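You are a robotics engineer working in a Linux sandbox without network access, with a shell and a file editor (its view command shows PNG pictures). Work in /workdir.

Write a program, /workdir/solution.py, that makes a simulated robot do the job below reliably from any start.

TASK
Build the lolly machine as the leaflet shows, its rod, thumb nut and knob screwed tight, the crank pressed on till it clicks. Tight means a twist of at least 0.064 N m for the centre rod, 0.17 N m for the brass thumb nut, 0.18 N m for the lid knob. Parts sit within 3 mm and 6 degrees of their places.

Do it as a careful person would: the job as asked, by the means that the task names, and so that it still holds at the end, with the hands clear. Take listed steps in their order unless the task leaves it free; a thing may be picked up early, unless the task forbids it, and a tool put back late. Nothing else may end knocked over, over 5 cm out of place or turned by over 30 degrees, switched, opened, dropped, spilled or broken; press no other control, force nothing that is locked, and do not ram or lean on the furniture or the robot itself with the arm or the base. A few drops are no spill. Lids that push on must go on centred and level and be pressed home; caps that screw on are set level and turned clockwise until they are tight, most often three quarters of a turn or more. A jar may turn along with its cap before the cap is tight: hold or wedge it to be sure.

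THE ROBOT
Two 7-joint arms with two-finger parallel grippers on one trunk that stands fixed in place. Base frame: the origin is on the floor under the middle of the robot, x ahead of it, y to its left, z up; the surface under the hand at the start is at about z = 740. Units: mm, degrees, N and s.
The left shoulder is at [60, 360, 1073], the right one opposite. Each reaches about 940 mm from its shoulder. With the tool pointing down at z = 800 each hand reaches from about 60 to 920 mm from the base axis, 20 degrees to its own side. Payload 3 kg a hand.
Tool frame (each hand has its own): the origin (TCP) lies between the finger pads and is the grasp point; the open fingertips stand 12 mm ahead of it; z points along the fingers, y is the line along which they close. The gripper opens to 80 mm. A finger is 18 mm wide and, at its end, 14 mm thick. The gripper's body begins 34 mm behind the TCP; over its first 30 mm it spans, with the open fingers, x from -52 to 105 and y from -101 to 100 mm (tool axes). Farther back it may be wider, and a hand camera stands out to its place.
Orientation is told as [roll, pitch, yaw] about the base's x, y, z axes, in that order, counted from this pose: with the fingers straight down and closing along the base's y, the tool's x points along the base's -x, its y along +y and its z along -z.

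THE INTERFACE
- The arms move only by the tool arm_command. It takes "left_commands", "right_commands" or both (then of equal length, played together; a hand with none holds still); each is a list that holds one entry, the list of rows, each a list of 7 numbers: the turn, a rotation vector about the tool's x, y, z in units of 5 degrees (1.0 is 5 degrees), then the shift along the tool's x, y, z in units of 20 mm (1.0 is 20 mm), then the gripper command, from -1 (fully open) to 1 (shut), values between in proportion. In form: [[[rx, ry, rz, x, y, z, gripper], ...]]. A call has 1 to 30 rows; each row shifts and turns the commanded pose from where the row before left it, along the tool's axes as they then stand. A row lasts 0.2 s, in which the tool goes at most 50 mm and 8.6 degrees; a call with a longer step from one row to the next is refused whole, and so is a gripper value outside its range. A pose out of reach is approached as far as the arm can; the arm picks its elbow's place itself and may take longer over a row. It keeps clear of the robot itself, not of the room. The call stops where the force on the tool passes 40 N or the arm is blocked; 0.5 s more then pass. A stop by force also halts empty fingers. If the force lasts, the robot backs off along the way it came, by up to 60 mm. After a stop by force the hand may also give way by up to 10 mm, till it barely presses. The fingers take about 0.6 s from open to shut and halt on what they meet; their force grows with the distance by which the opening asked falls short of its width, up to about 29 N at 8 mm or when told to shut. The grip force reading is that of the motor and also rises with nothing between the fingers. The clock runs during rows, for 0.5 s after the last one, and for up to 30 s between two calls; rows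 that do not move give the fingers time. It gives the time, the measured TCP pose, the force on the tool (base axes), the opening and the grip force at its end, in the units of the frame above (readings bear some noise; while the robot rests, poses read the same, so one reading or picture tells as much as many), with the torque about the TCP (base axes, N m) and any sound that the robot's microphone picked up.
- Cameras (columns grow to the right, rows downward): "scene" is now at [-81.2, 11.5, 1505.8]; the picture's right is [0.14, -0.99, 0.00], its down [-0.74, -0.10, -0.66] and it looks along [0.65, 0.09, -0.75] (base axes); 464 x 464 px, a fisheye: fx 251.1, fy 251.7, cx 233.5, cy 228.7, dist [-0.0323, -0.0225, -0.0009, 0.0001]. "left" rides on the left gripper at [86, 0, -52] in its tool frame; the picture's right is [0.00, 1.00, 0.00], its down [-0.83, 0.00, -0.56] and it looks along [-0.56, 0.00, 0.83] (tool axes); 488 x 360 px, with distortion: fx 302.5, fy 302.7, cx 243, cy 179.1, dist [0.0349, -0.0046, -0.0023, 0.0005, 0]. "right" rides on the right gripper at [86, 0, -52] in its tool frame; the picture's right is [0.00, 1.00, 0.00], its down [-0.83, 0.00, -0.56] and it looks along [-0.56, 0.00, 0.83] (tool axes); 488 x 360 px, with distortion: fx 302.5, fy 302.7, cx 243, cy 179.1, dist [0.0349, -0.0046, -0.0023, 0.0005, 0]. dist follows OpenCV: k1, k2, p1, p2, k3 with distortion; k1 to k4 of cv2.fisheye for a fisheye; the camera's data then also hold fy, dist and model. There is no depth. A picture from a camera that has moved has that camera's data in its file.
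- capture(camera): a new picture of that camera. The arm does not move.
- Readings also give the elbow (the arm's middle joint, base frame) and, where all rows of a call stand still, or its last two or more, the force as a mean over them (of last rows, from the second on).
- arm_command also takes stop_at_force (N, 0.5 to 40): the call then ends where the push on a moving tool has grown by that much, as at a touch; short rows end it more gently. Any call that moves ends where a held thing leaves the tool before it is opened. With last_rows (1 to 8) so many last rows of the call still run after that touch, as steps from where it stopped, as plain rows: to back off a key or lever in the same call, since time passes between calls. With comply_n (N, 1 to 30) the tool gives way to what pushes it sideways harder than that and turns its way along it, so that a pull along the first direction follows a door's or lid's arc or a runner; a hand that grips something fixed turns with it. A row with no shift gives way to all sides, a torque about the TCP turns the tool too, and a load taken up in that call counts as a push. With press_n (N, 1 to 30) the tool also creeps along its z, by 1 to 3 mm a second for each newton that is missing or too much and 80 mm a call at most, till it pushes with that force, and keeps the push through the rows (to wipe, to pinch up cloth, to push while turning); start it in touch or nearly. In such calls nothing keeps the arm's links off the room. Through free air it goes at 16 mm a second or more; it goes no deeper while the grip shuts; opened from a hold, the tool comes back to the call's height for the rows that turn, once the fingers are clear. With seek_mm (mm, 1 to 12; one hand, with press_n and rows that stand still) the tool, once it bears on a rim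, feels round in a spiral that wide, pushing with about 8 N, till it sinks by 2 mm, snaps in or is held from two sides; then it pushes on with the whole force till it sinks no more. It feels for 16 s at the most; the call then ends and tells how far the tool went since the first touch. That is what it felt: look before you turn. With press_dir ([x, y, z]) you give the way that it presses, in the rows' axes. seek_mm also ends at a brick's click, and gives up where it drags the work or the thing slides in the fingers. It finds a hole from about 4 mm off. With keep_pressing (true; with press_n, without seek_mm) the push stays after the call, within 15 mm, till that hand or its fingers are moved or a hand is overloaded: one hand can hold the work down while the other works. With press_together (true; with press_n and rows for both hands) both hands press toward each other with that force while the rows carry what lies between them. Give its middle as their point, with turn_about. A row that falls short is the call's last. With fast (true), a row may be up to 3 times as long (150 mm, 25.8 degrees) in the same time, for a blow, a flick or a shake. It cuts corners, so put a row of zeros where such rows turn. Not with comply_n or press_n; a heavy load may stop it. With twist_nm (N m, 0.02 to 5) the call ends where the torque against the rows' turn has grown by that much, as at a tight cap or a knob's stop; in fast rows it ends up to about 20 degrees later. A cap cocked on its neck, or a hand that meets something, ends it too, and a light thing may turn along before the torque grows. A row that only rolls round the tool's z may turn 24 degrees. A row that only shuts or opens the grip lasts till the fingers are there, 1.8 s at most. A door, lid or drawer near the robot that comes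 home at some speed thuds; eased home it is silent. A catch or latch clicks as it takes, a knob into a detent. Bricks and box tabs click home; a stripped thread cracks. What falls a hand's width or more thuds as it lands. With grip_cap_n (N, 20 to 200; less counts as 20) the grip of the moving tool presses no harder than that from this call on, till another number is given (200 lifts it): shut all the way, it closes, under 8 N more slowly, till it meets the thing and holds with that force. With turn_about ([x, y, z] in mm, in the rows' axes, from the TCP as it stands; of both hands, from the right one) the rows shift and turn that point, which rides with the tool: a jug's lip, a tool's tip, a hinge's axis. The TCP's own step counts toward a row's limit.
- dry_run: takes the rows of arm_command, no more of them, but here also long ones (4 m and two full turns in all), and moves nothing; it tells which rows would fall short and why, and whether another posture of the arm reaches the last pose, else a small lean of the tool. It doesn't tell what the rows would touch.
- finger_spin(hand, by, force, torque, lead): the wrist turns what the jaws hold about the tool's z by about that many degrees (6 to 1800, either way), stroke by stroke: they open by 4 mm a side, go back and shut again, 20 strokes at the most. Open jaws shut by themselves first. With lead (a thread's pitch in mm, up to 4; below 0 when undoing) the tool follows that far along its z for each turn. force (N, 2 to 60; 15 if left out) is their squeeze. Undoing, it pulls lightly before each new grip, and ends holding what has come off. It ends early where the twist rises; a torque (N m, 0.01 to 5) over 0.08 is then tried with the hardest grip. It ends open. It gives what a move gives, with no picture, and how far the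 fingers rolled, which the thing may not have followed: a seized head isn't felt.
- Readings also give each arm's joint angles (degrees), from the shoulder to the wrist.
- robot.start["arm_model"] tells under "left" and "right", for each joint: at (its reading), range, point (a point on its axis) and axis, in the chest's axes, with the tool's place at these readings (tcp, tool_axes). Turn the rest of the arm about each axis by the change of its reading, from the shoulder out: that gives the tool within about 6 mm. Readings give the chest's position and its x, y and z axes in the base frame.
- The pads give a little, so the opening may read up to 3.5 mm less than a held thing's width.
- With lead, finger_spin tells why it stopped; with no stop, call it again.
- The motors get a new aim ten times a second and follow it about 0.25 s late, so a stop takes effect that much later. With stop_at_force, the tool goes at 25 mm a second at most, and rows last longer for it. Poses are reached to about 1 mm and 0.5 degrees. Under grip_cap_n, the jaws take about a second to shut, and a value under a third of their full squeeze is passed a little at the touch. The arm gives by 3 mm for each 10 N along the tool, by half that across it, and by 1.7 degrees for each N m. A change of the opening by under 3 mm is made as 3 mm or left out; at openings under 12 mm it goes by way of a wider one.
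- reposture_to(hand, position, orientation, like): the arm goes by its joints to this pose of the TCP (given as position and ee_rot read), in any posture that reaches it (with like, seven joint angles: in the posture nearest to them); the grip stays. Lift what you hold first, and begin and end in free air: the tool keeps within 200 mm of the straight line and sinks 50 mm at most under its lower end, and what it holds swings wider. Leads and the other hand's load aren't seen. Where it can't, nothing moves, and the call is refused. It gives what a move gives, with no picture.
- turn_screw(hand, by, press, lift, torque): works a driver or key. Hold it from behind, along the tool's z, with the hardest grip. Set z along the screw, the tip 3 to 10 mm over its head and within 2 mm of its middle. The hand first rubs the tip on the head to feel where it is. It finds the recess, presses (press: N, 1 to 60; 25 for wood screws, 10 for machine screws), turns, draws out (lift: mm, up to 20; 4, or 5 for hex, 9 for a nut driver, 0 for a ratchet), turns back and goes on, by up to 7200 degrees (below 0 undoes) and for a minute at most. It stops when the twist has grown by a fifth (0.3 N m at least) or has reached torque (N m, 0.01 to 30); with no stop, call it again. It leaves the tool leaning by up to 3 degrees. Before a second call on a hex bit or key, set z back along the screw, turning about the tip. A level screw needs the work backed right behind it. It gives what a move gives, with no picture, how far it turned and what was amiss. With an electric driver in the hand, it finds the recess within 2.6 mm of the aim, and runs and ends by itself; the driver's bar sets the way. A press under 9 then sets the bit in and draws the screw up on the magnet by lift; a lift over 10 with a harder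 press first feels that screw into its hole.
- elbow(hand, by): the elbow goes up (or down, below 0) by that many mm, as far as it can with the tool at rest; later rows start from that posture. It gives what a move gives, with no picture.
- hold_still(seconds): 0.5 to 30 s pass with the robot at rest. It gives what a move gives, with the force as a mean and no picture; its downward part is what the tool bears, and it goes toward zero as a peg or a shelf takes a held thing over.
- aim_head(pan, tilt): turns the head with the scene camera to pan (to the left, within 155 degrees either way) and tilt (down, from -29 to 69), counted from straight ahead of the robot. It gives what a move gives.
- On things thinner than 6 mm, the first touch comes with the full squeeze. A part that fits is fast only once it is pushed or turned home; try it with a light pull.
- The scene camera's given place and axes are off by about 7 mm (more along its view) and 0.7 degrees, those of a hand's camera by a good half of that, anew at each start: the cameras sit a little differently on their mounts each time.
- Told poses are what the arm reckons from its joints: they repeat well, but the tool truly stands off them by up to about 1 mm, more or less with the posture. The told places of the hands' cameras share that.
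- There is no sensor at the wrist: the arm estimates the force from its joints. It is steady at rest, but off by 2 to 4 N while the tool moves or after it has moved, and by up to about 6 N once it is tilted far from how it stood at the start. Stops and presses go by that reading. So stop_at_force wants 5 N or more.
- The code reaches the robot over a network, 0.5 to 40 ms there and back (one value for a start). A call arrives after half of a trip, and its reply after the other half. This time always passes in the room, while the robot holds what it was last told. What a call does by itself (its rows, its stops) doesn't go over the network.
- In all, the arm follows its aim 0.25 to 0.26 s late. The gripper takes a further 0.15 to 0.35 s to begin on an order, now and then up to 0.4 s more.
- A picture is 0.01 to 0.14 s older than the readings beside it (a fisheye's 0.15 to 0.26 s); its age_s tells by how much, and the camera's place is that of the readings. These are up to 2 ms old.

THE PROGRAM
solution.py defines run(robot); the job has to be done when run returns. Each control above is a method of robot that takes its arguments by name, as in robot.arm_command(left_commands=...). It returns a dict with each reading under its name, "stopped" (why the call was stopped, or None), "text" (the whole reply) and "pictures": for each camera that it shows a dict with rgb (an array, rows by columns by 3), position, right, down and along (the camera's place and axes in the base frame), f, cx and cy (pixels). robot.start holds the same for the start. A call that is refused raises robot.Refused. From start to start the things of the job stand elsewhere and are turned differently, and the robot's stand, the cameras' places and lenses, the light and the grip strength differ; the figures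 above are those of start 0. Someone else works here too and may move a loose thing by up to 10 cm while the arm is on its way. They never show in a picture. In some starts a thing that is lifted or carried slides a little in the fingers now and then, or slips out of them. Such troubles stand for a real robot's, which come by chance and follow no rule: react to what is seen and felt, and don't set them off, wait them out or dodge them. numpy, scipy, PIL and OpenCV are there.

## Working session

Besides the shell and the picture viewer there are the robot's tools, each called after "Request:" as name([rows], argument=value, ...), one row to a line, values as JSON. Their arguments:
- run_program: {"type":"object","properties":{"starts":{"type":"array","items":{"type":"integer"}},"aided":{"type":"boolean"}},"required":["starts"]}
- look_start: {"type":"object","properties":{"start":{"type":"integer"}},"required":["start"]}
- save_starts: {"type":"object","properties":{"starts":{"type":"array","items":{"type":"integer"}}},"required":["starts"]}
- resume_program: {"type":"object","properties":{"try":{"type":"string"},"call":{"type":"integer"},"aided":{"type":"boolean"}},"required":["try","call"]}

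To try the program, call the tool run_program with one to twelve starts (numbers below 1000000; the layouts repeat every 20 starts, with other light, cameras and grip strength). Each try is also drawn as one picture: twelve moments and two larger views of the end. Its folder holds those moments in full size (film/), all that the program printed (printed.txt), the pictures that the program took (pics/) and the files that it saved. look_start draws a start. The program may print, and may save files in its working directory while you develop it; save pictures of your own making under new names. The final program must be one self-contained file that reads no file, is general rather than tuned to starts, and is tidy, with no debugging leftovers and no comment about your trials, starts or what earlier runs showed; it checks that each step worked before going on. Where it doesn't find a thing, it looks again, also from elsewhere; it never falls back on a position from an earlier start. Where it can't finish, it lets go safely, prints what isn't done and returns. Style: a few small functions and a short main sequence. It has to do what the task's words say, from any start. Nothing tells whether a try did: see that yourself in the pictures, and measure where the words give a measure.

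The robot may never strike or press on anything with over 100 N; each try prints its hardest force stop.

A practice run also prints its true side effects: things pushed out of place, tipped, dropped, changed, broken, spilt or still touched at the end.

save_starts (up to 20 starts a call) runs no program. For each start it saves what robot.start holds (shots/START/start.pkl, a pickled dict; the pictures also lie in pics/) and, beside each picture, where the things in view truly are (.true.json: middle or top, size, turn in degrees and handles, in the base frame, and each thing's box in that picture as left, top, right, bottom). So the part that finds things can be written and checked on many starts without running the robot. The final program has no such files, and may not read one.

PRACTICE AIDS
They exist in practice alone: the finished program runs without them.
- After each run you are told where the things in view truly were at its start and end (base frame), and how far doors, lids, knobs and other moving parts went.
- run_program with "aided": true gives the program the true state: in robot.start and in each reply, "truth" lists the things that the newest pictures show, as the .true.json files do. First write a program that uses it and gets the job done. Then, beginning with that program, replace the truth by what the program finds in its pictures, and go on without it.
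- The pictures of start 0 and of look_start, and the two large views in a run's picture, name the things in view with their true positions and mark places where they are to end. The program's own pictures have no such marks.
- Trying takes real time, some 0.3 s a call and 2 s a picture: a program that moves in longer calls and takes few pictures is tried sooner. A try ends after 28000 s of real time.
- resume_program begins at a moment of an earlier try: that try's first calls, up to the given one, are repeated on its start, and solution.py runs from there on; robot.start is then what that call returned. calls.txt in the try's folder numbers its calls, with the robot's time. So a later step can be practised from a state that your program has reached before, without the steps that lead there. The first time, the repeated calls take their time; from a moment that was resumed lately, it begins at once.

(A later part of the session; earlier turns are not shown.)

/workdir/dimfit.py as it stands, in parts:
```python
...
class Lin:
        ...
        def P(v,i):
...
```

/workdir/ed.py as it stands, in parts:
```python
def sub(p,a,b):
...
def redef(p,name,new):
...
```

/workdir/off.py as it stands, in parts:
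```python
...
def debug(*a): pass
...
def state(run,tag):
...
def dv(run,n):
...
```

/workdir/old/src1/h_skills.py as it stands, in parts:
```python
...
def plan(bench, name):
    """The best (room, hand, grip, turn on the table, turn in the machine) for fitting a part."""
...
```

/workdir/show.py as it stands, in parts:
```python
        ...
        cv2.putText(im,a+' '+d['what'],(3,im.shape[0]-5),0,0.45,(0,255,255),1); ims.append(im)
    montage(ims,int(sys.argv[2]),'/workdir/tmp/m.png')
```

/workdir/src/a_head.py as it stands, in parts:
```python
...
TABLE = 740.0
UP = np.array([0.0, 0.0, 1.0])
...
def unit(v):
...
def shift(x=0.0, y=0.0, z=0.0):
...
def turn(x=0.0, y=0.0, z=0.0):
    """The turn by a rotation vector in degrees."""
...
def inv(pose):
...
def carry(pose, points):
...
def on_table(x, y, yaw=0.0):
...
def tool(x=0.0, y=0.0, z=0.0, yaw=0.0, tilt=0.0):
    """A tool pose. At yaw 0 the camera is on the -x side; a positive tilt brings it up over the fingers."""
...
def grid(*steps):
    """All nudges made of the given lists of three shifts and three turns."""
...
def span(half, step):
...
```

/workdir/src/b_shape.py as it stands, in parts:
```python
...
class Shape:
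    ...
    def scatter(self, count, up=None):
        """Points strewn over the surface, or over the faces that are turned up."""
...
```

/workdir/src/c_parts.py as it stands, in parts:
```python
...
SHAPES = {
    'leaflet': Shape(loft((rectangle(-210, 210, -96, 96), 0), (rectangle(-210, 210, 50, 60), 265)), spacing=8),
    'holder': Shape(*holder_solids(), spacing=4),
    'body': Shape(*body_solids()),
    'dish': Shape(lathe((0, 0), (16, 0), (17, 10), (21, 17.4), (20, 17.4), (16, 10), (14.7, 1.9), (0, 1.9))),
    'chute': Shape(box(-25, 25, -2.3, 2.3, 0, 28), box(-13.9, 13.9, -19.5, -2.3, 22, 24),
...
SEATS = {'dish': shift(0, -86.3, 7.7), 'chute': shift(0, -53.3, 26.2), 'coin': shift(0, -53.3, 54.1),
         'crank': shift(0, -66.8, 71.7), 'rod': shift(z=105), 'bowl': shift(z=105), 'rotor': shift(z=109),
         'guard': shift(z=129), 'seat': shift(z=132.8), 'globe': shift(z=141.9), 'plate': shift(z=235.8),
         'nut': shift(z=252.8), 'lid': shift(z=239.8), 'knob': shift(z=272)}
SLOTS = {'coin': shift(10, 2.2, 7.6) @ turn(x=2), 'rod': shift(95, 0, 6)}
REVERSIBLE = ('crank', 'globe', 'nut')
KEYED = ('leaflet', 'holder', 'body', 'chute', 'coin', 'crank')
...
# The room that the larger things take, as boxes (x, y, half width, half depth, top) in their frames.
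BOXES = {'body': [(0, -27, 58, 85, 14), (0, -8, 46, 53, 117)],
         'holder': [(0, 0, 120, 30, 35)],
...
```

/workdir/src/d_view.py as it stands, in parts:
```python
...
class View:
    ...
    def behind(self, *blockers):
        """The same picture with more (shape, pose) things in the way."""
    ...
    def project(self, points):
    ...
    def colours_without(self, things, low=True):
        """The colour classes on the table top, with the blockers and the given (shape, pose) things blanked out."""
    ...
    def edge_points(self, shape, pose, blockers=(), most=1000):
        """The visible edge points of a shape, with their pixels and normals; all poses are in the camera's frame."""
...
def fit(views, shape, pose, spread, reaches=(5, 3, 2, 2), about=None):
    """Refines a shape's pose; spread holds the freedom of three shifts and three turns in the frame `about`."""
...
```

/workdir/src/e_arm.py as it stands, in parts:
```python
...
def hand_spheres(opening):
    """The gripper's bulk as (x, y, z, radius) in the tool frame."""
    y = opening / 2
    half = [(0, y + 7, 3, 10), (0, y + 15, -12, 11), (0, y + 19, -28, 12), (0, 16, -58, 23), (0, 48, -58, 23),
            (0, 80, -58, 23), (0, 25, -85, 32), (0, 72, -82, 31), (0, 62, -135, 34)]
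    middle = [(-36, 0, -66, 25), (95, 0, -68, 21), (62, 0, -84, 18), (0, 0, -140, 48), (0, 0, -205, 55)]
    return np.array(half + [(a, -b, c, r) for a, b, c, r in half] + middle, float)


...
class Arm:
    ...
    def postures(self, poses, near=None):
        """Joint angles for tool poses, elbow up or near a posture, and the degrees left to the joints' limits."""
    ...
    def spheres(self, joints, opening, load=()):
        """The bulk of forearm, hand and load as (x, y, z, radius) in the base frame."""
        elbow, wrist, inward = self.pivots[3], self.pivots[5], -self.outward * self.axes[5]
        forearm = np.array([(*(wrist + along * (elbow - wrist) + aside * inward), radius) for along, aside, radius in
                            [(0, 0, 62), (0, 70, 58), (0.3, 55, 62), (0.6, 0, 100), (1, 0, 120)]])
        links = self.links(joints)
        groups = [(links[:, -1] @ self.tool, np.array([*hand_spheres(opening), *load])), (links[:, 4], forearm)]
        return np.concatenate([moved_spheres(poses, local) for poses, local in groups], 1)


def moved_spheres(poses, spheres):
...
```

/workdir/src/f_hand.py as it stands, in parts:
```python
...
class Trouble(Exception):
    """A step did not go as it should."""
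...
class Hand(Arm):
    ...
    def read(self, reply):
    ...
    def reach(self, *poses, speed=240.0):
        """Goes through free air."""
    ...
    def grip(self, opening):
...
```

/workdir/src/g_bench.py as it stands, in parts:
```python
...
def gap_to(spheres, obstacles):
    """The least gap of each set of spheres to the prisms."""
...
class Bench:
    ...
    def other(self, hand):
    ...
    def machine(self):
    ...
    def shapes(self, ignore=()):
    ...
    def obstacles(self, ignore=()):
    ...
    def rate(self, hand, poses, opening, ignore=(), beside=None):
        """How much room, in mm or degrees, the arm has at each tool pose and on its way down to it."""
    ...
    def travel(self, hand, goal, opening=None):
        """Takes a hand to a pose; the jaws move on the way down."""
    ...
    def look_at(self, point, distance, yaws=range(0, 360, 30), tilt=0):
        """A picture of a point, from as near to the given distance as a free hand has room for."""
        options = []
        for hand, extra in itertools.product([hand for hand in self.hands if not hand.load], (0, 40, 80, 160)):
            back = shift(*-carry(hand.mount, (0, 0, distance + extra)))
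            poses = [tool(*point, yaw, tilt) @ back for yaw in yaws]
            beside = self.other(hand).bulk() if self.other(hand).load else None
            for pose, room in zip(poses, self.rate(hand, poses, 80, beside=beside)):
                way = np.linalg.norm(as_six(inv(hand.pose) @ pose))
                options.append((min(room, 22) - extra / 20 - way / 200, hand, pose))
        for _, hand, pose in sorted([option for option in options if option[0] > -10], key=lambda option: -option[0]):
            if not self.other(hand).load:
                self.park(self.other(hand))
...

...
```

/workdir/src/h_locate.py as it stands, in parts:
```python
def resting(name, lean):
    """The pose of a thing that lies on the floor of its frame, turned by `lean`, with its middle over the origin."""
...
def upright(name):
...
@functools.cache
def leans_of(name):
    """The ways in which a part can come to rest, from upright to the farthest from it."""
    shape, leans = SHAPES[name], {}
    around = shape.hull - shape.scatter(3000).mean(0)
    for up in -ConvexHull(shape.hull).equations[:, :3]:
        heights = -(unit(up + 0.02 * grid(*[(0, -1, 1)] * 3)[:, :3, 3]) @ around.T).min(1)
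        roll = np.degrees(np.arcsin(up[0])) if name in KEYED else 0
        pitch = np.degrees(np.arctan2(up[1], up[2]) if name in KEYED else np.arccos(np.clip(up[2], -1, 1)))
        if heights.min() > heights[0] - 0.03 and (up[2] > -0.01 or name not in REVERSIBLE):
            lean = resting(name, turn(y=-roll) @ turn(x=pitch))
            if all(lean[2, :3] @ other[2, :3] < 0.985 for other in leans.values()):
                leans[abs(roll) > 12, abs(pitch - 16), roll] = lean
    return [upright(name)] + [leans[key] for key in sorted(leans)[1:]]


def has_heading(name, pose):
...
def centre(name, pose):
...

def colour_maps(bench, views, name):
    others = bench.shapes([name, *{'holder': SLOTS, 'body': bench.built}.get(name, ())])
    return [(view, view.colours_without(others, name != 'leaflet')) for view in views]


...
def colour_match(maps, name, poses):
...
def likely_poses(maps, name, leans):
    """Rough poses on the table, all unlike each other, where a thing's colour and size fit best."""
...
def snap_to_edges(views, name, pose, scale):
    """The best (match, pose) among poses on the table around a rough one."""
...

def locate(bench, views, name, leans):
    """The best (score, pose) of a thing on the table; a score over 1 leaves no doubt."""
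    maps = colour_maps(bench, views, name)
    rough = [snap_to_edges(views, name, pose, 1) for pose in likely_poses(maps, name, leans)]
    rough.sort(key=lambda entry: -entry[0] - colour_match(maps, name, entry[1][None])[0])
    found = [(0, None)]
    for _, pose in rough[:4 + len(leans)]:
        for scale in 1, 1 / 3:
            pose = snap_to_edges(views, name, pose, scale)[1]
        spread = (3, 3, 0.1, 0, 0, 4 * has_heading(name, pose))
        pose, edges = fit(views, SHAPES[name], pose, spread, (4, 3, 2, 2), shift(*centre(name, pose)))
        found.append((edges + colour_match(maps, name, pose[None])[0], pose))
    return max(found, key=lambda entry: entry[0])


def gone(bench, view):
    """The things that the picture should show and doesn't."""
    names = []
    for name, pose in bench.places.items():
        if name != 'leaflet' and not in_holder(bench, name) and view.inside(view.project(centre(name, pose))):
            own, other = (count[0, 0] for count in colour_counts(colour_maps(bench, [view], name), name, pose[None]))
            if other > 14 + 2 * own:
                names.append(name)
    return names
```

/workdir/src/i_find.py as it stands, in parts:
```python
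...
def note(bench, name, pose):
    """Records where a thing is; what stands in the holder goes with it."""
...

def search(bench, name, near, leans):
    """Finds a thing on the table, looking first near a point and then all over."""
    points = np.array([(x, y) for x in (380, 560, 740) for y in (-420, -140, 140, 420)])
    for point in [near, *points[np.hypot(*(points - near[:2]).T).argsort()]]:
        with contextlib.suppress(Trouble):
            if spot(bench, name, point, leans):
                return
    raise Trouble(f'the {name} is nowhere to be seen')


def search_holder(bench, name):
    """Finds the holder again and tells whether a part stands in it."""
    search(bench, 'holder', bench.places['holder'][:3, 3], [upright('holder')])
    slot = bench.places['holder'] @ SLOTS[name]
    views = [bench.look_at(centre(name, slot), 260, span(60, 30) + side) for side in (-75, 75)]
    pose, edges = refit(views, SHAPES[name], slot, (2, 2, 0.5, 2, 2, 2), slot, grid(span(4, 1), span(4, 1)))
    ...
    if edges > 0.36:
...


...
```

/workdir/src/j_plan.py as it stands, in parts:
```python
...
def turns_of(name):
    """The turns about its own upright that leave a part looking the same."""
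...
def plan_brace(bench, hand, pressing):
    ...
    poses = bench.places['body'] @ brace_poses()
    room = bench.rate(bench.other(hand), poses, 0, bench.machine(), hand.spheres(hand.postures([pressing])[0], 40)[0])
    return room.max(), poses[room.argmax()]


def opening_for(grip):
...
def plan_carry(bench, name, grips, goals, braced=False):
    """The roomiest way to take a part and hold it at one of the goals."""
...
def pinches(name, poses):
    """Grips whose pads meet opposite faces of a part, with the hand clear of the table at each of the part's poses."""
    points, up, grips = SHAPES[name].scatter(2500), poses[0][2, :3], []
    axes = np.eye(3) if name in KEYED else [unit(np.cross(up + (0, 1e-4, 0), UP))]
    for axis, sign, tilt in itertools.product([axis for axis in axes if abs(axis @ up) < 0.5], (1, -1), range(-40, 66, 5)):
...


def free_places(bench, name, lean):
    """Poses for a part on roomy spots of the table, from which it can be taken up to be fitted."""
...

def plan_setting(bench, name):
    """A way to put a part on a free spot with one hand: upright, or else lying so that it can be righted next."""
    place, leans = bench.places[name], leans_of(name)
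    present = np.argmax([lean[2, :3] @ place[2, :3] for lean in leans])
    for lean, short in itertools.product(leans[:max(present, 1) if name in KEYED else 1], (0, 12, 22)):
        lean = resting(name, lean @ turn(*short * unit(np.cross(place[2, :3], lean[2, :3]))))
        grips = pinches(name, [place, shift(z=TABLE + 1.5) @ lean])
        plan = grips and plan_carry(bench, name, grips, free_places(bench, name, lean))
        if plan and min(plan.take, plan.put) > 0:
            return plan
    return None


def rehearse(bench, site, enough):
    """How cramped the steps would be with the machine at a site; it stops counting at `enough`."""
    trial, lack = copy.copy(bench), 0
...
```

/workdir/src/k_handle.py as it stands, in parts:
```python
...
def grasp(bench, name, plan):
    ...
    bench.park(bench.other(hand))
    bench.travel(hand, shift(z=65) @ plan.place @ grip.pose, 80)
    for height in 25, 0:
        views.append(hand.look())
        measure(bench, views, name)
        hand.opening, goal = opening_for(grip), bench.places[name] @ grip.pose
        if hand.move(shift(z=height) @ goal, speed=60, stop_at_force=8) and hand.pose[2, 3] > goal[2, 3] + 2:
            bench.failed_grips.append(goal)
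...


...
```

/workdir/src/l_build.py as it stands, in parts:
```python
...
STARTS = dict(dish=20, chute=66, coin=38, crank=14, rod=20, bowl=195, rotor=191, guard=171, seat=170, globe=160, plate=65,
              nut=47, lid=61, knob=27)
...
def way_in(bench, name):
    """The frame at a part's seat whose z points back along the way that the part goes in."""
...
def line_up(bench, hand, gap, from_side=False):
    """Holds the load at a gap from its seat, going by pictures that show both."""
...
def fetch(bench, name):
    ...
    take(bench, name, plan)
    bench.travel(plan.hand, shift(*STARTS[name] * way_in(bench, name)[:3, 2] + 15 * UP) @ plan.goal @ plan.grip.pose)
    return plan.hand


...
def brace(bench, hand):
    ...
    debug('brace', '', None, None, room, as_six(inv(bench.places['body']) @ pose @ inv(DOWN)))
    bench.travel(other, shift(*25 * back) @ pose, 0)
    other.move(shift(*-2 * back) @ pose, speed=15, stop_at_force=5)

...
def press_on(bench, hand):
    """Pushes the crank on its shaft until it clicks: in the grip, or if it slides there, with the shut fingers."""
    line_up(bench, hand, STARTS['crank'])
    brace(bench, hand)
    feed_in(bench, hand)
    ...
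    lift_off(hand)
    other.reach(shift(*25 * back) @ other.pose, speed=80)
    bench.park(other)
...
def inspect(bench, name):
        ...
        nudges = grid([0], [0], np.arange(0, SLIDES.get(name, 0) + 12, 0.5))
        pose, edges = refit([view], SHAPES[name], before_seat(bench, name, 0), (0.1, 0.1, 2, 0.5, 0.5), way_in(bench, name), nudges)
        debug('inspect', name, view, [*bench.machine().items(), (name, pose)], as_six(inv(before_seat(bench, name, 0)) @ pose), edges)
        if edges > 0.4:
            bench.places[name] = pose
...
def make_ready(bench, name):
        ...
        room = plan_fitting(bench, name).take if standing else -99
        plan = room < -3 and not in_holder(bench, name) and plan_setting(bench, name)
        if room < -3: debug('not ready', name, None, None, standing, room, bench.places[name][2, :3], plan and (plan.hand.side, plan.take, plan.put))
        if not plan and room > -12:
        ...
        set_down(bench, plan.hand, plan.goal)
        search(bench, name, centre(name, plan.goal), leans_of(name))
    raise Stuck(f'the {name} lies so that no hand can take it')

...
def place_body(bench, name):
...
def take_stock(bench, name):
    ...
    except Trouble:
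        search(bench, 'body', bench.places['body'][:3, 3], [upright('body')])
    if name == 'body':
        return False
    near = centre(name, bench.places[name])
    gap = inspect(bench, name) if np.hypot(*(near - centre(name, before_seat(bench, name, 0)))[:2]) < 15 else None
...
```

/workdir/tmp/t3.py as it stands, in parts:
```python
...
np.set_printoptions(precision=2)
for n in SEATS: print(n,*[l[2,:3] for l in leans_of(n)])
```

```bash
cd /workdir && cat > tmp/e5.py <<'EOF'
from ed import *
sub('e','''(0, 72, -82, 31), (0, 62, -135, 34)]
    middle = [(-36, 0, -66, 25), (95, 0, -68, 21), (62, 0, -84, 18), (0, 0, -140, 48), (0, 0, -205, 55)]''','''(0, 72, -82, 31), (0, 50, -135, 36), (0, 84, -138, 33)]
    middle = [(-36, 0, -66, 25), (95, 0, -68, 21), (62, 0, -84, 18), (0, 0, -140, 50), (0, 0, -195, 55), (0, 0, -255, 55)]''')
sub('e','''        forearm = np.array([(*(wrist + along * (elbow - wrist) + aside * inward), radius) for along, aside, radius in
                            [(0, 0, 62), (0, 70, 58), (0.3, 55, 62), (0.6, 0, 100), (1, 0, 120)]])
        links = self.links(joints)
        groups = [(links[:, -1] @ self.tool, np.array([*hand_spheres(opening), *load])), (links[:, 4], forearm)]
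''','''        forearm = np.array([(*(wrist + along * (elbow - wrist) + aside * inward), radius) for along, aside, radius in
                            [(0, 0, 62), (0, 70, 58), (0.3, 55, 62), (0.6, 0, 100), (1, 0, 120)]])
        knuckle = np.array([(*(wrist + carry(self.tool, (0, 0, -205))) / 2, 60)])
        links = self.links(joints)
        groups = [(links[:, -1] @ self.tool, np.array([*hand_spheres(opening), *load])),
                  (links[:, 5], knuckle), (links[:, 4], forearm)]
''')
sub('j','''    room = bench.rate(bench.other(hand), poses, 0, bench.machine(), hand.spheres(hand.postures([pressing])[0], 40)[0])
''','''    beside = hand.spheres(hand.postures([pressing])[0], 40)[0]
    room = np.min([bench.rate(bench.other(hand), shift(*back * bench.places['body'][:3, 1]) @ poses, 0, bench.machine(), beside)
                   for back in (0, 15)], 0)
''')
sub('l',"bench.travel(other, shift(*25 * back) @ pose, 0)","bench.travel(other, shift(*15 * back) @ pose, 0)")
sub('l',"other.reach(shift(*25 * back) @ other.pose, speed=80)","other.reach(shift(*15 * back) @ other.pose, speed=80)")
sub('l',"    line_up(bench, hand, STARTS['crank'])\n","")
sub('l','''    bench.travel(plan.hand, shift(*STARTS[name] * way_in(bench, name)[:3, 2] + 15 * UP) @ plan.goal @ plan.grip.pose)
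''','''    start = shift(*STARTS[name] * way_in(bench, name)[:3, 2]) @ plan.goal
    bench.travel(plan.hand, shift(z=max(TABLE + 140 - start[2, 3], 15)) @ start @ plan.grip.pose)
    if start[2, 3] < TABLE + 120:
        line_up(bench, plan.hand, STARTS[name])
''')
sub('l',"(0.1, 0.1, 2, 0.5, 0.5), way_in","(0.6, 0.6, 0.6, 0.5, 0.5), way_in")
sub('l',"if edges > 0.4:","if edges > 0.43:")
sub('l','''        search(bench, 'body', bench.places['body'][:3, 3], [upright('body')])
''','''        search(bench, 'body', bench.places['body'][:3, 3], [upright('body')])
        if name == 'dish':
            place_body(bench, 'body')
''')
sub('k','''    bench.travel(hand, shift(z=65) @ plan.place @ grip.pose, 80)
''','''    above = shift(z=65) @ plan.place @ grip.pose
    openings = [opening for opening in range(20, 81, 20)
                if gap_to(moved_spheres(above[None], hand_spheres(opening)), bench.obstacles([name])) > min(plan.take, 10)]
    bench.travel(hand, above, max([opening_for(grip), *openings]))
''')
sub('k','''        hand.opening, goal = opening_for(grip), bench.places[name] @ grip.pose
''','''        goal = bench.places[name] @ grip.pose
        if height:
            hand.grip(opening_for(grip))
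''')
EOF
python3 - < tmp/e5.py; cat > tmp/t5.py <<'EOF'
exec(open('off.py').read())
b=state('038_start111','bowl'); b.places['rotor']=on_table(841,-128)
for tilt in (5,-10,-25):
  for h in b.hands:
    print(tilt,h.side,b.rate(h,[tool(841,-128,750,y,tilt)@shift(*-carry(h.mount,(0,0,190))) for y in range(-150,151,30)],80))
print(b.places['leaflet'][:3,3])
EOF
OMP_NUM_THREADS=1 python3 - < tmp/t5.py
```

```text
5 left [-99. -99. -99. -99. -99. -99. -99. -99. -99. -99. -99.]
5 right [-99. -99. -99. -99. -99. -99. -99. -99. -99. -99. -99.]
-10 left [-99. -99. -99. -99. -99. -99. -99. -99. -99. -99. -99.]
-10 right [-99.   -99.   -99.    -8.16  26.95  17.4   10.19  27.66  -1.69 -99.   -99.  ]
-25 left [-99.   -99.   -99.     6.9   21.01  -6.41 -99.   -99.   -99.   -99.   -99.  ]
-25 right [-99.   -99.   -99.    10.85  44.33  19.12  -5.24   0.49  -3.33 -99.   -99.  ]
[955.24 275.33 740.02]
```

```bash
cd /workdir && cat > tmp/e6.py <<'EOF'
from ed import *
sub('g','''        for hand, extra in itertools.product([hand for hand in self.hands if not hand.load], (0, 40, 80, 160)):
            back = shift(*-carry(hand.mount, (0, 0, distance + extra)))
            poses = [tool(*point, yaw, tilt) @ back for yaw in yaws]
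''','''        for hand, extra, lean in itertools.product([hand for hand in self.hands if not hand.load], (0, 40, 80, 160), (0, 25)):
            back = shift(*-carry(hand.mount, (0, 0, distance + extra)))
            poses = [tool(*point, yaw, max(tilt - lean, -40)) @ back for yaw in yaws]
''')
sub('g',"min(room, 22) - extra / 20 - way / 200","min(room, 22) - extra / 20 - lean / 4 - way / 200")
redef('h','leans_of','''
def leans_of(name):
    """Roughly the ways in which a part can come to rest, upright first."""
    shape, leans = SHAPES[name], [upright(name)]
    around = shape.hull - shape.scatter(3000).mean(0)
    for up in sorted(-ConvexHull(shape.hull).equations[:, :3], key=lambda up: -(around @ up).min()):
        heights = -(unit(up + 0.02 * grid(*[(0, -1, 1)] * 3)[:, :3, 3]) @ around.T).min(1)
        roll = np.degrees(np.arcsin(up[0])) if name in KEYED else 0
        pitch = np.degrees(np.arctan2(up[1], up[2]) if name in KEYED else np.arccos(np.clip(up[2], -1, 1)))
        lean = resting(name, turn(y=-roll) @ turn(x=pitch))
        if heights.min() > heights[0] - 0.04 and (up[2] > -0.01 or name not in REVERSIBLE) \\
                and all(lean[2, :3] @ other[2, :3] < 0.93 for other in leans):
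            leans.append(lean)
    return leans
''')
redef('h','locate','''
def locate(bench, views, name, leans):
    """The best (score, pose) of a thing on the table; a score over 1 leaves no doubt that it is there."""
    maps = colour_maps(bench, views, name)
    rough = [snap_to_edges(views, name, pose, 1) for pose in likely_poses(maps, name, leans)]
    rough.sort(key=lambda entry: -entry[0] - colour_match(maps, name, entry[1][None])[0])
    found = [(0, None)]
    for _, pose in rough[:4 + len(leans)]:
        for scale in 1, 1 / 3:
            pose = snap_to_edges(views, name, pose, scale)[1]
        spread = (3, 3, 0.1, 0, 0, 4 * has_heading(name, pose))
        pose, edges = fit(views, SHAPES[name], pose, spread, (4, 3, 2, 2), shift(*centre(name, pose)))
        found.append((edges + colour_match(maps, name, pose[None])[0], pose))
    return max(found, key=lambda entry: entry[0])


def find_lean(views, name, point, leans):
    """The (pose, share of edges) that fits best, of all the ways in which a part may lie at a point."""
    found = []
    for lean in leans:
        yaws = range(0, 360, 15) if has_heading(name, lean) else [0]
        rough = [snap_to_edges(views, name, on_table(*point[:2], yaw) @ lean, 1) for yaw in yaws]
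        for _, pose in sorted(rough, key=lambda entry: -entry[0])[:3]:
            pose = snap_to_edges(views, name, pose, 1 / 2)[1]
            spread = (3, 3, 0.1, 0, 0, 4 * has_heading(name, pose)) if lean is leans[0] else (3, 3, 1, 3, 3, 4)
            found.append(fit(views, SHAPES[name], pose, spread, (7, 5, 3, 2, 2), shift(*centre(name, pose))))
    return max(found, key=lambda entry: entry[1] - abs(carry(entry[0], SHAPES[name].hull)[:, 2].min() - TABLE) / 30)
''')
EOF
python3 - < tmp/e6.py; cat show.py | head -40; cat > tmp/t6.py <<'EOF'
exec(open('off.py').read())
np.set_printoptions(precision=2)
for n in SEATS: print(n,*[l[2,:3] for l in leans_of(n)])
def draw(v,name,pose,zoom=4):
    im=cv2.resize(v.rgb[...,::-1],None,fx=zoom,fy=zoom,interpolation=cv2.INTER_CUBIC)
    px=v.edge_points(SHAPES[name],inv(v.camera)@pose)[1]
    for p in px: cv2.circle(im,tuple(((p+.5)*zoom).astype(int)),1,(0,255,0),-1)
    c=((v.project(centre(name,pose)))*zoom).astype(int); r=int(SHAPES[name].radius*302/np.linalg.norm(v.camera[:3,3]-centre(name,pose))*zoom*1.1)
    return cv2.resize(cv2.getRectSubPix(im,(2*r,2*r),tuple(c.astype(float))),(260,260),interpolation=cv2.INTER_AREA)
ims=[]
for run,name,ids in (('038_start112','coin',(32,33,34)),('038_start112','coin',(43,44,45)),('038_start117','crank',(30,31,32)),('038_start117','crank',(36,37,38))):
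    ds=[dv(run,i) for i in ids]; vs=[d['view'] for d in ds]; t=time.time()
    pose,e=find_lean(vs,name,centre(name,ds[1]['items'][0][1]),leans_of(name)); print(name,e,pose[2,:3],carry(pose,SHAPES[name].hull)[:,2].min(),time.time()-t)
    ims+=[draw(v,name,pose) for v in vs[1:]]
cv2.imwrite('tmp/m.png',np.vstack([np.hstack(ims[:4]),np.hstack(ims[4:])]))
EOF
OMP_NUM_THREADS=1 python3 - < tmp/t6.py
```

```text
# usage: show.py run cols scale d001 d002:z ...   (:z = zoom on items, :r = raw)
from dimfit import *
def dbg(run,tag):
    d=pickle.load(open(glob.glob('/workdir/runs/%s*/dbg/d%03d.pkl'%(run,int(tag)))[0],'rb'))
    return View(d['pic'],d['camera'],[(FINGER if n=='finger' else SHAPES[n],p) for n,p in d['blockers']]),d
if __name__=='__main__':
    ims=[]; sc=float(sys.argv[3])
    for a in sys.argv[4:]:
        t,_,m=a.partition(':'); run=sys.argv[1]
        if '/' in t: run,t=t.split('/')
        v,d=dbg(run,t); items=[(SHAPES[n],p) for n,p in d['items'] or [] if n in SHAPES]
        if m=='r' or not items: im=cv2.resize((255*(v.rgb[::-1,::-1,::-1]/255.)**.7).astype(np.uint8),None,fx=sc,fy=sc,interpolation=cv2.INTER_CUBIC)
        else: im=overlay(v,items,size=int(400*sc)) if m=='z' else overlay(v,items,sc,999)
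        cv2.putText(im,a+' '+d['what'],(3,im.shape[0]-5),0,0.45,(0,255,255),1); ims.append(im)
    montage(ims,int(sys.argv[2]),'/workdir/tmp/m.png')
dish [0. 0. 1.] [ 0.  0. -1.] [0.   0.96 0.28]
chute [0.   0.28 0.96] [ 0. -1.  0.] [ 0.    0.23 -0.97] [0. 1. 0.] [-0.84  0.54  0.  ] [0.84 0.54 0.  ]
coin [0.   0.34 0.94] [ 0. -1.  0.] [ 0.   0.8 -0.6] [ 0.37  0.87 -0.31] [-0.37  0.87 -0.31] [0. 1. 0.] [0.37 0.81 0.44] [-0.37  0.81  0.44] [0.  0.8 0.6] [ 0. -0. -1.] [ 1. -0. -0.] [-1.  0.  0.]
crank [0.   0.24 0.97] [0. 1. 0.] [ 0. -1.  0.] [-0.56 -0.68  0.47] [-0.68 -0.74  0.  ] [ 0.56 -0.68  0.47] [ 0.68 -0.74  0.  ] [-1.  0.  0.] [1. 0. 0.]
rod [0. 0. 1.] [0. 1. 0.] [ 0.  0. -1.]
bowl [0. 0. 1.] [ 0.  0. -1.] [0. 1. 0.]
rotor [0. 0. 1.] [ 0.  0. -1.] [0. 1. 0.]
guard [0. 0. 1.] [ 0.  0. -1.] [ 0.    0.65 -0.76] [0. 1. 0.]
seat [0. 0. 1.] [ 0.  0. -1.] [0. 1. 0.]
globe [0. 0. 1.] [0.   1.   0.08]
plate [0. 0. 1.] [ 0.  0. -1.] [0. 1. 0.]
nut [0. 0. 1.] [0. 1. 0.]
lid [0. 0. 1.] [ 0.  0. -1.] [ 0.    0.99 -0.14]
knob [0. 0. 1.] [ 0.  0. -1.] [0. 1. 0.] [0.   0.81 0.58]
coin 0.47609058 [-0.    0.8   0.61] 739.4285851153683 4.725279092788696
coin 0.5200835 [ 0.14  0.82 -0.56] 740.1518760881689 4.929433345794678
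crank 0.572796 [0.   0.24 0.97] 739.9950921761068 3.112424373626709
crank 0.56054187 [0.   0.24 0.97] 740.0011705236182 3.1039819717407227
```

View /workdir/tmp/m.png

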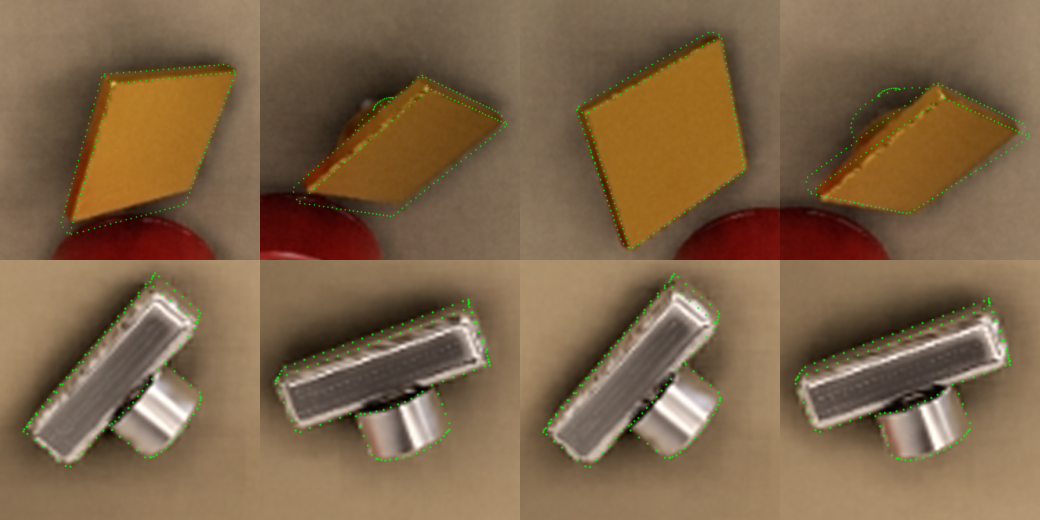

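```bash
cd /workdir && python3 - <<'EOF'
from ed import *
sub('h',"heights[0] - 0.04","heights[0] - 0.09")
sub('h',"< 0.93 for other","< 0.965 for other")
EOF
sed -n '/^def draw/,/^ims/p' tmp/t6.py | sed '$d' >> off.py; OMP_NUM_THREADS=1 python3 - < tmp/t6.py | cut -c1-400
```

```text
dish [0. 0. 1.] [ 0.  0. -1.] [0.   0.96 0.28]
chute [0.   0.28 0.96] [ 0. -1.  0.] [ 0.    0.23 -0.97] [0. 1. 0.] [0. 0. 1.] [-0.84  0.54  0.  ] [0.84 0.54 0.  ] [-1.  0.  0.] [ 1. -0. -0.]
coin [0.   0.34 0.94] [ 0. -1.  0.] [ 0.   0.8 -0.6] [ 0.24  0.87 -0.42] [-0.24  0.87 -0.42] [ 0.59  0.8  -0.09] [-0.59  0.8  -0.09] [0.55 0.81 0.2 ] [-0.55  0.81  0.2 ] [0. 1. 0.] [0.37 0.81 0.44] [-0.37  0.81  0.44] [0.1  0.8  0.59] [0.14 0.59 0.79] [-0.14  0.59  0.79] [0. 0. 1.] [ 0. -0. -1.] [ 1. -0. -0.] [-1.  0.  0.]
crank [0.   0.24 0.97] [-0.17  0.02  0.98] [0.17 0.02 0.98] [0. 1. 0.] [ 0. -1.  0.] [-0.51 -0.6   0.61] [ 0.51 -0.6   0.61] [-0.68 -0.74  0.  ] [-0.6  -0.73  0.34] [ 0.6  -0.73  0.34] [ 0.68 -0.74  0.  ] [-1.  0.  0.] [1. 0. 0.]
rod [0. 0. 1.] [0. 1. 0.] [ 0.  0. -1.]
bowl [0. 0. 1.] [ 0.  0. -1.] [0. 1. 0.]
rotor [0. 0. 1.] [ 0.  0. -1.] [ 0.    0.52 -0.85] [0. 1. 0.]
guard [0. 0. 1.] [ 0.  0. -1.] [ 0.    0.65 -0.76] [0. 1. 0.]
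seat [0. 0. 1.] [ 0.  0. -1.] [0. 1. 0.]
globe [0. 0. 1.] [0.   1.   0.08] [0.   0.93 0.38]
plate [0. 0. 1.] [ 0.  0. -1.] [0. 1. 0.]
nut [0. 0. 1.] [0. 1. 0.]
lid [0. 0. 1.] [ 0.  0. -1.] [ 0.    0.99 -0.14]
knob [0. 0. 1.] [ 0.  0. -1.] [0. 1. 0.] [0.   0.81 0.58] [ 0.    0.71 -0.71]
coin 0.5850985 [ 0.65  0.76 -0.  ] 738.4449663072617 6.914958477020264
coin 0.65165114 [0.65 0.76 0.01] 739.3751189204714 7.073100805282593
crank 0.572796 [0.   0.24 0.97] 739.9950921761068 4.134934663772583
crank 0.56054187 [0.   0.24 0.97] 740.0011705236182 4.290724039077759
```

View /workdir/tmp/m.png

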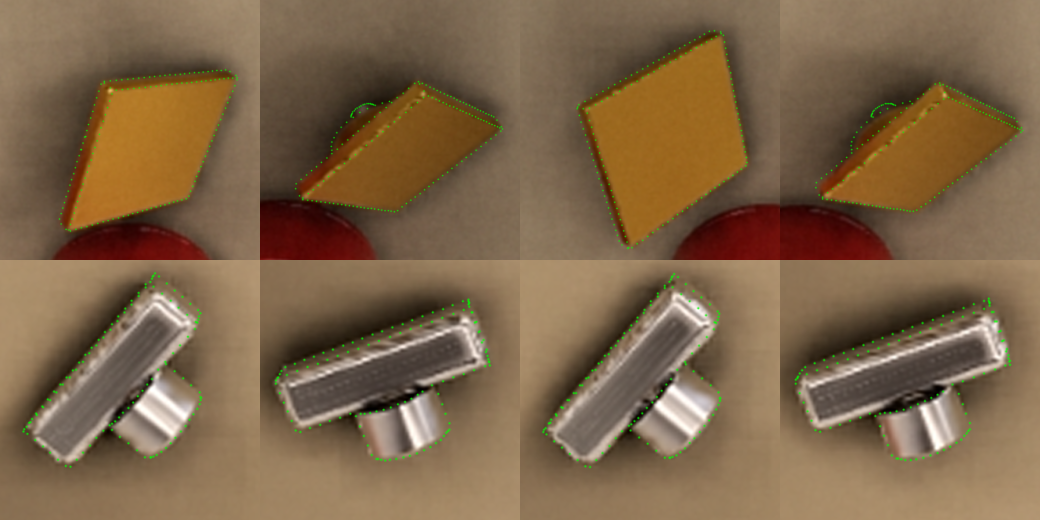

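```bash
cd /workdir && cat > tmp/e7.py <<'EOF'
from ed import *
sub('c',"'body': [(0, -27, 58, 85, 14), (0, -8, 46, 53, 117)],","'body': [(0, -4, 58, 62, 8), (0, -76, 48, 10, 8), (0, -98, 38, 13, 14), (0, 0, 45, 45, 117), (0, -52, 30, 8, 82)],")
redef('h','find_lean','''
def find_lean(views, name, point, leans):
    """The (pose, share of edges) that fits best, of all the ways in which a thing may lie or be propped at a point."""
    found = []
    for lean in leans:
        yaws = range(0, 360, 15) if has_heading(name, lean) else [0]
        rough = [snap_to_edges(views, name, on_table(*point[:2], yaw) @ lean, 1) for yaw in yaws]
        for _, pose in sorted(rough, key=lambda entry: -entry[0])[:3]:
            for scale in 1 / 2, 1 / 6:
                pose = snap_to_edges(views, name, pose, scale)[1]
            for freedom, doubt in ((0.1, 0, 0), 0), ((1, 3, 3), 0.07):
                spread = (3, 3, *freedom, 4 * has_heading(name, lean))
                pose, edges = fit(views, SHAPES[name], pose, spread, (7, 5, 3, 2, 2), shift(*centre(name, pose)))
                found.append((pose, edges - doubt))
    return max(found[::1 if name in SEATS else 2], key=lambda entry: entry[1])
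''')
sub('h','''def colour_maps(bench, views, name):
    others = bench.shapes([name, *{'holder': SLOTS, 'body': bench.built}.get(name, ())])
    return [(view, view.colours_without(others, name != 'leaflet')) for view in views]
''','''def others_than(bench, name):
    return bench.shapes([name, *{'holder': SLOTS, 'body': bench.built}.get(name, ())])


def colour_maps(bench, views, name):
    return [(view, view.colours_without(others_than(bench, name), name != 'leaflet')) for view in views]
''')
redef('i','spot','''
def views_around(bench, name, point):
    """Close pictures of a point where a thing should be, from as many of three sides as can be reached."""
    views = []
    for side in -105, 0, 105:
        with contextlib.suppress(Trouble):
            views.append(bench.look_at(point, min(130 + 2 * SHAPES[name].radius, 340), span(30, 15) + side))
    if not views:
        raise Trouble(f'no camera gets near the {name}')
    return views


def make_sure(bench, name, point, leans):
    """Looks for a thing from close by and notes how it lies; tells whether it is there."""
    views = views_around(bench, name, point)
    score, pose = locate(bench, views, name, leans[:4])
    points = [point, centre(name, pose)] if score > 0.55 else [point]
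    in_sight = [view.behind(*others_than(bench, name)) for view in views]
    pose, edges = max((find_lean(in_sight, name, point, leans) for point in points), key=lambda entry: entry[1])
    colour = colour_match(colour_maps(bench, views, name), name, pose[None])[0]
    for view in views: debug('closer', name, view, [(name, pose)], edges, colour, pose[2, :3], centre(name, pose))
    if edges + max(colour, 0.4) / 3 < 0.6:
        return False
    note(bench, name, pose)
    return True
''')
redef('i','search','''
def search(bench, name, near, leans):
    """Finds a thing on the table, looking first near a point and then all over."""
    points = np.array([(x, y) for x in (380, 560, 740) for y in (-420, -140, 140, 420)])
    for point in [near, *points[np.hypot(*(points - near[:2]).T).argsort()]]:
        with contextlib.suppress(Trouble):
            view = bench.look_at((*point[:2], TABLE), 380, tilt=20)
            score, pose = locate(bench, [view], name, leans[:4])
            debug('search', name, view, [(name, pose)] * (pose is not None), score)
            if score > 0.55 and make_sure(bench, name, centre(name, pose), leans):
                return
    raise Trouble(f'the {name} is nowhere to be seen')
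''')
sub('i',"views = [bench.look_at(centre(name, slot), 260, span(60, 30) + side) for side in (-75, 75)]","views = [view.behind(*others_than(bench, name)) for view in views_around(bench, name, centre(name, slot))]")
sub('j',"axes = np.eye(3) if name in KEYED else [unit(np.cross(up + (0, 1e-4, 0), UP))]","axes = np.eye(3) if name in KEYED else turns_of(name)[:12 if has_heading(name, poses[0]) else 1:3, :3, 0]")
redef('j','plan_setting','''
def plan_setting(bench, name):
    """A way to put a part on a free spot: upright or nearly so, or else lying so that it can be righted next."""
    place, halfway = bench.places[name], turn(x=-90 if name in ('coin', 'crank') else 75)
    targets = [(upright(name), short) for short in (0, 12, 25, 45)]
    if place[2, :3] @ halfway[2, :3] < 0.9:
        targets += [(halfway, short) for short in (0, 15, 35, 55)]
    for lean, short in targets:
        lean = resting(name, lean @ turn(*short * unit(np.cross(place[2, :3], lean[2, :3]))))
        grips = pinches(name, [place, shift(z=TABLE + 1.5) @ lean])
        plan = grips and plan_carry(bench, name, grips, free_places(bench, name, lean))
        if plan and plan.take > -3 and plan.put > 0:
            return plan
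    return None
''')
sub('l','''        search(bench, name, centre(name, plan.goal), leans_of(name))
''','''        if not make_sure(bench, name, centre(name, plan.goal), leans_of(name)):
            raise Trouble(f'the {name} did not stay where it was put')
''')
sub('l',"plan and (plan.hand.side, plan.take, plan.put))","*(plan and (plan.hand.side, plan.take, plan.put, plan.goal[2, :3]) or ()))")
EOF
python3 - < tmp/e7.py; cat > tmp/t7.py <<'EOF'
exec(open('off.py').read())
np.set_printoptions(precision=2)
b0=state('038_start113','dish')
for n in os.environ.get('N',' '.join(SEATS)).split():
    for l in leans_of(n)[1:]:
        if l[2,0]<-0.01: continue
        b=copy.copy(b0); b.places=dict(b0.places); b.places[n]=on_table(480,-260,40)@l; t=time.time()
        p=plan_setting(b,n)
        def tl(P): return round(np.degrees(np.arcsin(P[2,0])))
        print(n,l[2,:3],'->',*((p.goal[2,:3],p.grip.pose[:3,3].round(),round(p.grip.width),'tilt',tl(p.place@p.grip.pose),tl(p.goal@p.grip.pose),'room',round(p.take),round(p.put)) if p else [None]),'%.0fs'%(time.time()-t))
EOF
OMP_NUM_THREADS=1 python3 - < tmp/t7.py
```

```text
dish [ 0.  0. -1.] -> [ 0.    0.94 -0.34] [-0.  3. -6.] 33 tilt -20 50 room 43 56 1s
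dish [0.   0.96 0.28] -> [0. 0. 1.] [-0.  5. 17.] 41 tilt -25 49 room 34 39 1s
chute [ 0. -1.  0.] -> [0.   0.07 1.  ] [  0. -19.  25.] 28 tilt 55 -39 room 24 34 0s
chute [ 0.    0.23 -0.97] -> [0.   0.97 0.26] [ 0.  2. 10.] 50 tilt -35 57 room 6 30 1s
chute [0. 1. 0.] -> [0.   0.28 0.96] [ 0.  1. 16.] 50 tilt -25 49 room 33 37 1s
chute [0. 0. 1.] -> [0.   0.28 0.96] [  0. -16.  19.] 28 tilt -10 6 room 41 52 2s
chute [0.84 0.54 0.  ] -> [0.6  0.55 0.58] [17.  3. 14.] 28 tilt -5 -12 room 37 54 1s
chute [ 1. -0. -0.] -> [0.   0.28 0.96] [14. -9. 27.] 22 tilt -35 52 room 9 53 0s
coin [ 0. -1.  0.] -> [ 0.   -0.09  1.  ] [ -0. -20.  22.] 28 tilt 50 -35 room 24 33 0s
coin [ 0.   0.8 -0.6] -> [0.   0.53 0.85] [ 0.  7. 30.] 50 tilt -30 65 room 13 31 0s
coin [ 0.24  0.87 -0.42] -> [0.05 0.52 0.85] [ 0.  6. 14.] 50 tilt -29 54 room 30 32 0s
coin [ 0.59  0.8  -0.09] -> [0.42 0.77 0.47] [17.  3. 23.] 46 tilt 10 15 room 33 48 2s
coin [0.55 0.81 0.2 ] -> [0.44 0.76 0.47] [14.  4. 23.] 46 tilt 15 10 room 44 60 2s
coin [0. 1. 0.] -> [0.   0.34 0.94] [-0.  6. 40.] 50 tilt 5 75 room 35 47 1s
coin [0.37 0.81 0.44] -> [0.   0.34 0.94] [ 0.  5. 39.] 50 tilt 14 56 room 42 55 1s
coin [0.1  0.8  0.59] -> [0.   0.34 0.94] [ 0.  1. 40.] 50 tilt 10 44 room 41 59 2s
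coin [0.14 0.59 0.79] -> [0.   0.34 0.94] [ 0.  1. 39.] 50 tilt 10 27 room 43 58 2s
coin [0. 0. 1.] -> [0.   0.34 0.94] [-15.   0.  47.] 5 tilt -5 -5 room 40 62 3s
coin [ 0. -0. -1.] -> [ 0. -1.  0.] [ -0. -21.  17.] 28 tilt 55 -35 room 23 35 1s
coin [ 1. -0. -0.] -> [0.   0.34 0.94] [20.  0. 44.] 5 tilt -25 58 room 19 54 1s
crank [0.17 0.02 0.98] -> [0.   0.24 0.97] [  4. -11.  14.] 22 tilt 5 15 room 27 41 0s
crank [0. 1. 0.] -> [0.   0.24 0.97] [0. 4. 7.] 16 tilt -25 51 room 34 42 0s
crank [ 0. -1.  0.] -> [0.   0.03 1.  ] [  0. -21.  13.] 39 tilt -35 57 room 21 52 0s
crank [ 0.51 -0.6   0.61] -> None 0s
crank [ 0.6  -0.73  0.34] -> [ 0. -1.  0.] [ 15. -22.   0.] 9 tilt -14 24 room 30 44 1s
crank [ 0.68 -0.74  0.  ] -> [ 0. -1.  0.] [-10. -25.  -0.] 9 tilt 15 58 room 33 48 2s
crank [1. 0. 0.] -> [0.21 0.24 0.95] [  9. -11.  10.] 22 tilt -35 41 room 20 43 1s
rod [0. 1. 0.] -> [0. 0. 1.] [-0.  9. 68.] 12 tilt -5 85 room 35 52 0s
rod [ 0.  0. -1.] -> [0.   0.97 0.26] [-0.  4. 61.] 12 tilt 65 -40 room 57 32 0s
bowl [ 0.  0. -1.] -> [0.   0.97 0.26] [-0.  4.  8.] 65 tilt -35 70 room 29 49 0s
bowl [0. 1. 0.] -> [0. 0. 1.] [-0. -2. 30.] 65 tilt -30 60 room 24 39 1s
rotor [ 0.  0. -1.] -> [0.   0.97 0.26] [0. 9. 2.] 55 tilt -35 70 room 28 46 0s
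rotor [ 0.    0.52 -0.85] -> [0.   0.71 0.71] [ 0. 13.  2.] 55 tilt -40 64 room 5 25 0s
rotor [0. 1. 0.] -> [0. 0. 1.] [ 0.  2. 15.] 55 tilt -40 50 room 6 39 0s
guard [ 0.  0. -1.] -> [0.   0.97 0.26] [-0. 10. -1.] 55 tilt -35 70 room 28 48 0s
guard [ 0.    0.65 -0.76] -> [0.   0.71 0.71] [-0.  2.  4.] 55 tilt -35 59 room 12 23 1s
guard [0. 1. 0.] -> [0. 0. 1.] [-0. -0. 20.] 22 tilt -35 55 room 12 40 0s
seat [ 0.  0. -1.] -> [0. 1. 0.] [-0.  5. -1.] 68 tilt -20 70 room 43 53 0s
seat [0. 1. 0.] -> [0. 0. 1.] [-0.  3. 16.] 68 tilt -40 50 room 12 49 0s
globe [0.   1.   0.08] -> [0. 0. 1.] [ -0.  -1. 103.] 60 tilt 25 -61 room 41 61 0s
globe [0.   0.93 0.38] -> [0. 0. 1.] [ -0.  -1. 103.] 60 tilt 10 -58 room 33 61 0s
plate [ 0.  0. -1.] -> [0. 1. 0.] [ 0.  2. -1.] 60 tilt -25 65 room 39 51 1s
plate [0. 1. 0.] -> [0. 0. 1.] [ 0. -0. 15.] 60 tilt -40 50 room 6 54 0s
nut [0. 1. 0.] -> [0. 0. 1.] [ 0.  6. 18.] 23 tilt -35 55 room 4 38 0s
lid [ 0.  0. -1.] -> [0.   0.97 0.26] [0. 3. 2.] 68 tilt -35 70 room 29 49 1s
lid [ 0.    0.99 -0.14] -> [0.   0.21 0.98] [0. 3. 8.] 68 tilt -35 51 room 30 32 1s
knob [ 0.  0. -1.] -> [0. 1. 0.] [0. 4. 3.] 28 tilt -35 55 room 28 50 0s
knob [0. 1. 0.] -> [0. 0. 1.] [ 0.  6. 18.] 28 tilt -35 55 room 8 37 0s
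knob [0.   0.81 0.58] -> [0. 0. 1.] [ 0.  0. 17.] 28 tilt 0 54 room 32 51 1s
knob [ 0.    0.71 -0.71] -> [0.   0.71 0.71] [ 0.  5. 11.] 28 tilt -35 55 room 9 38 0s
```

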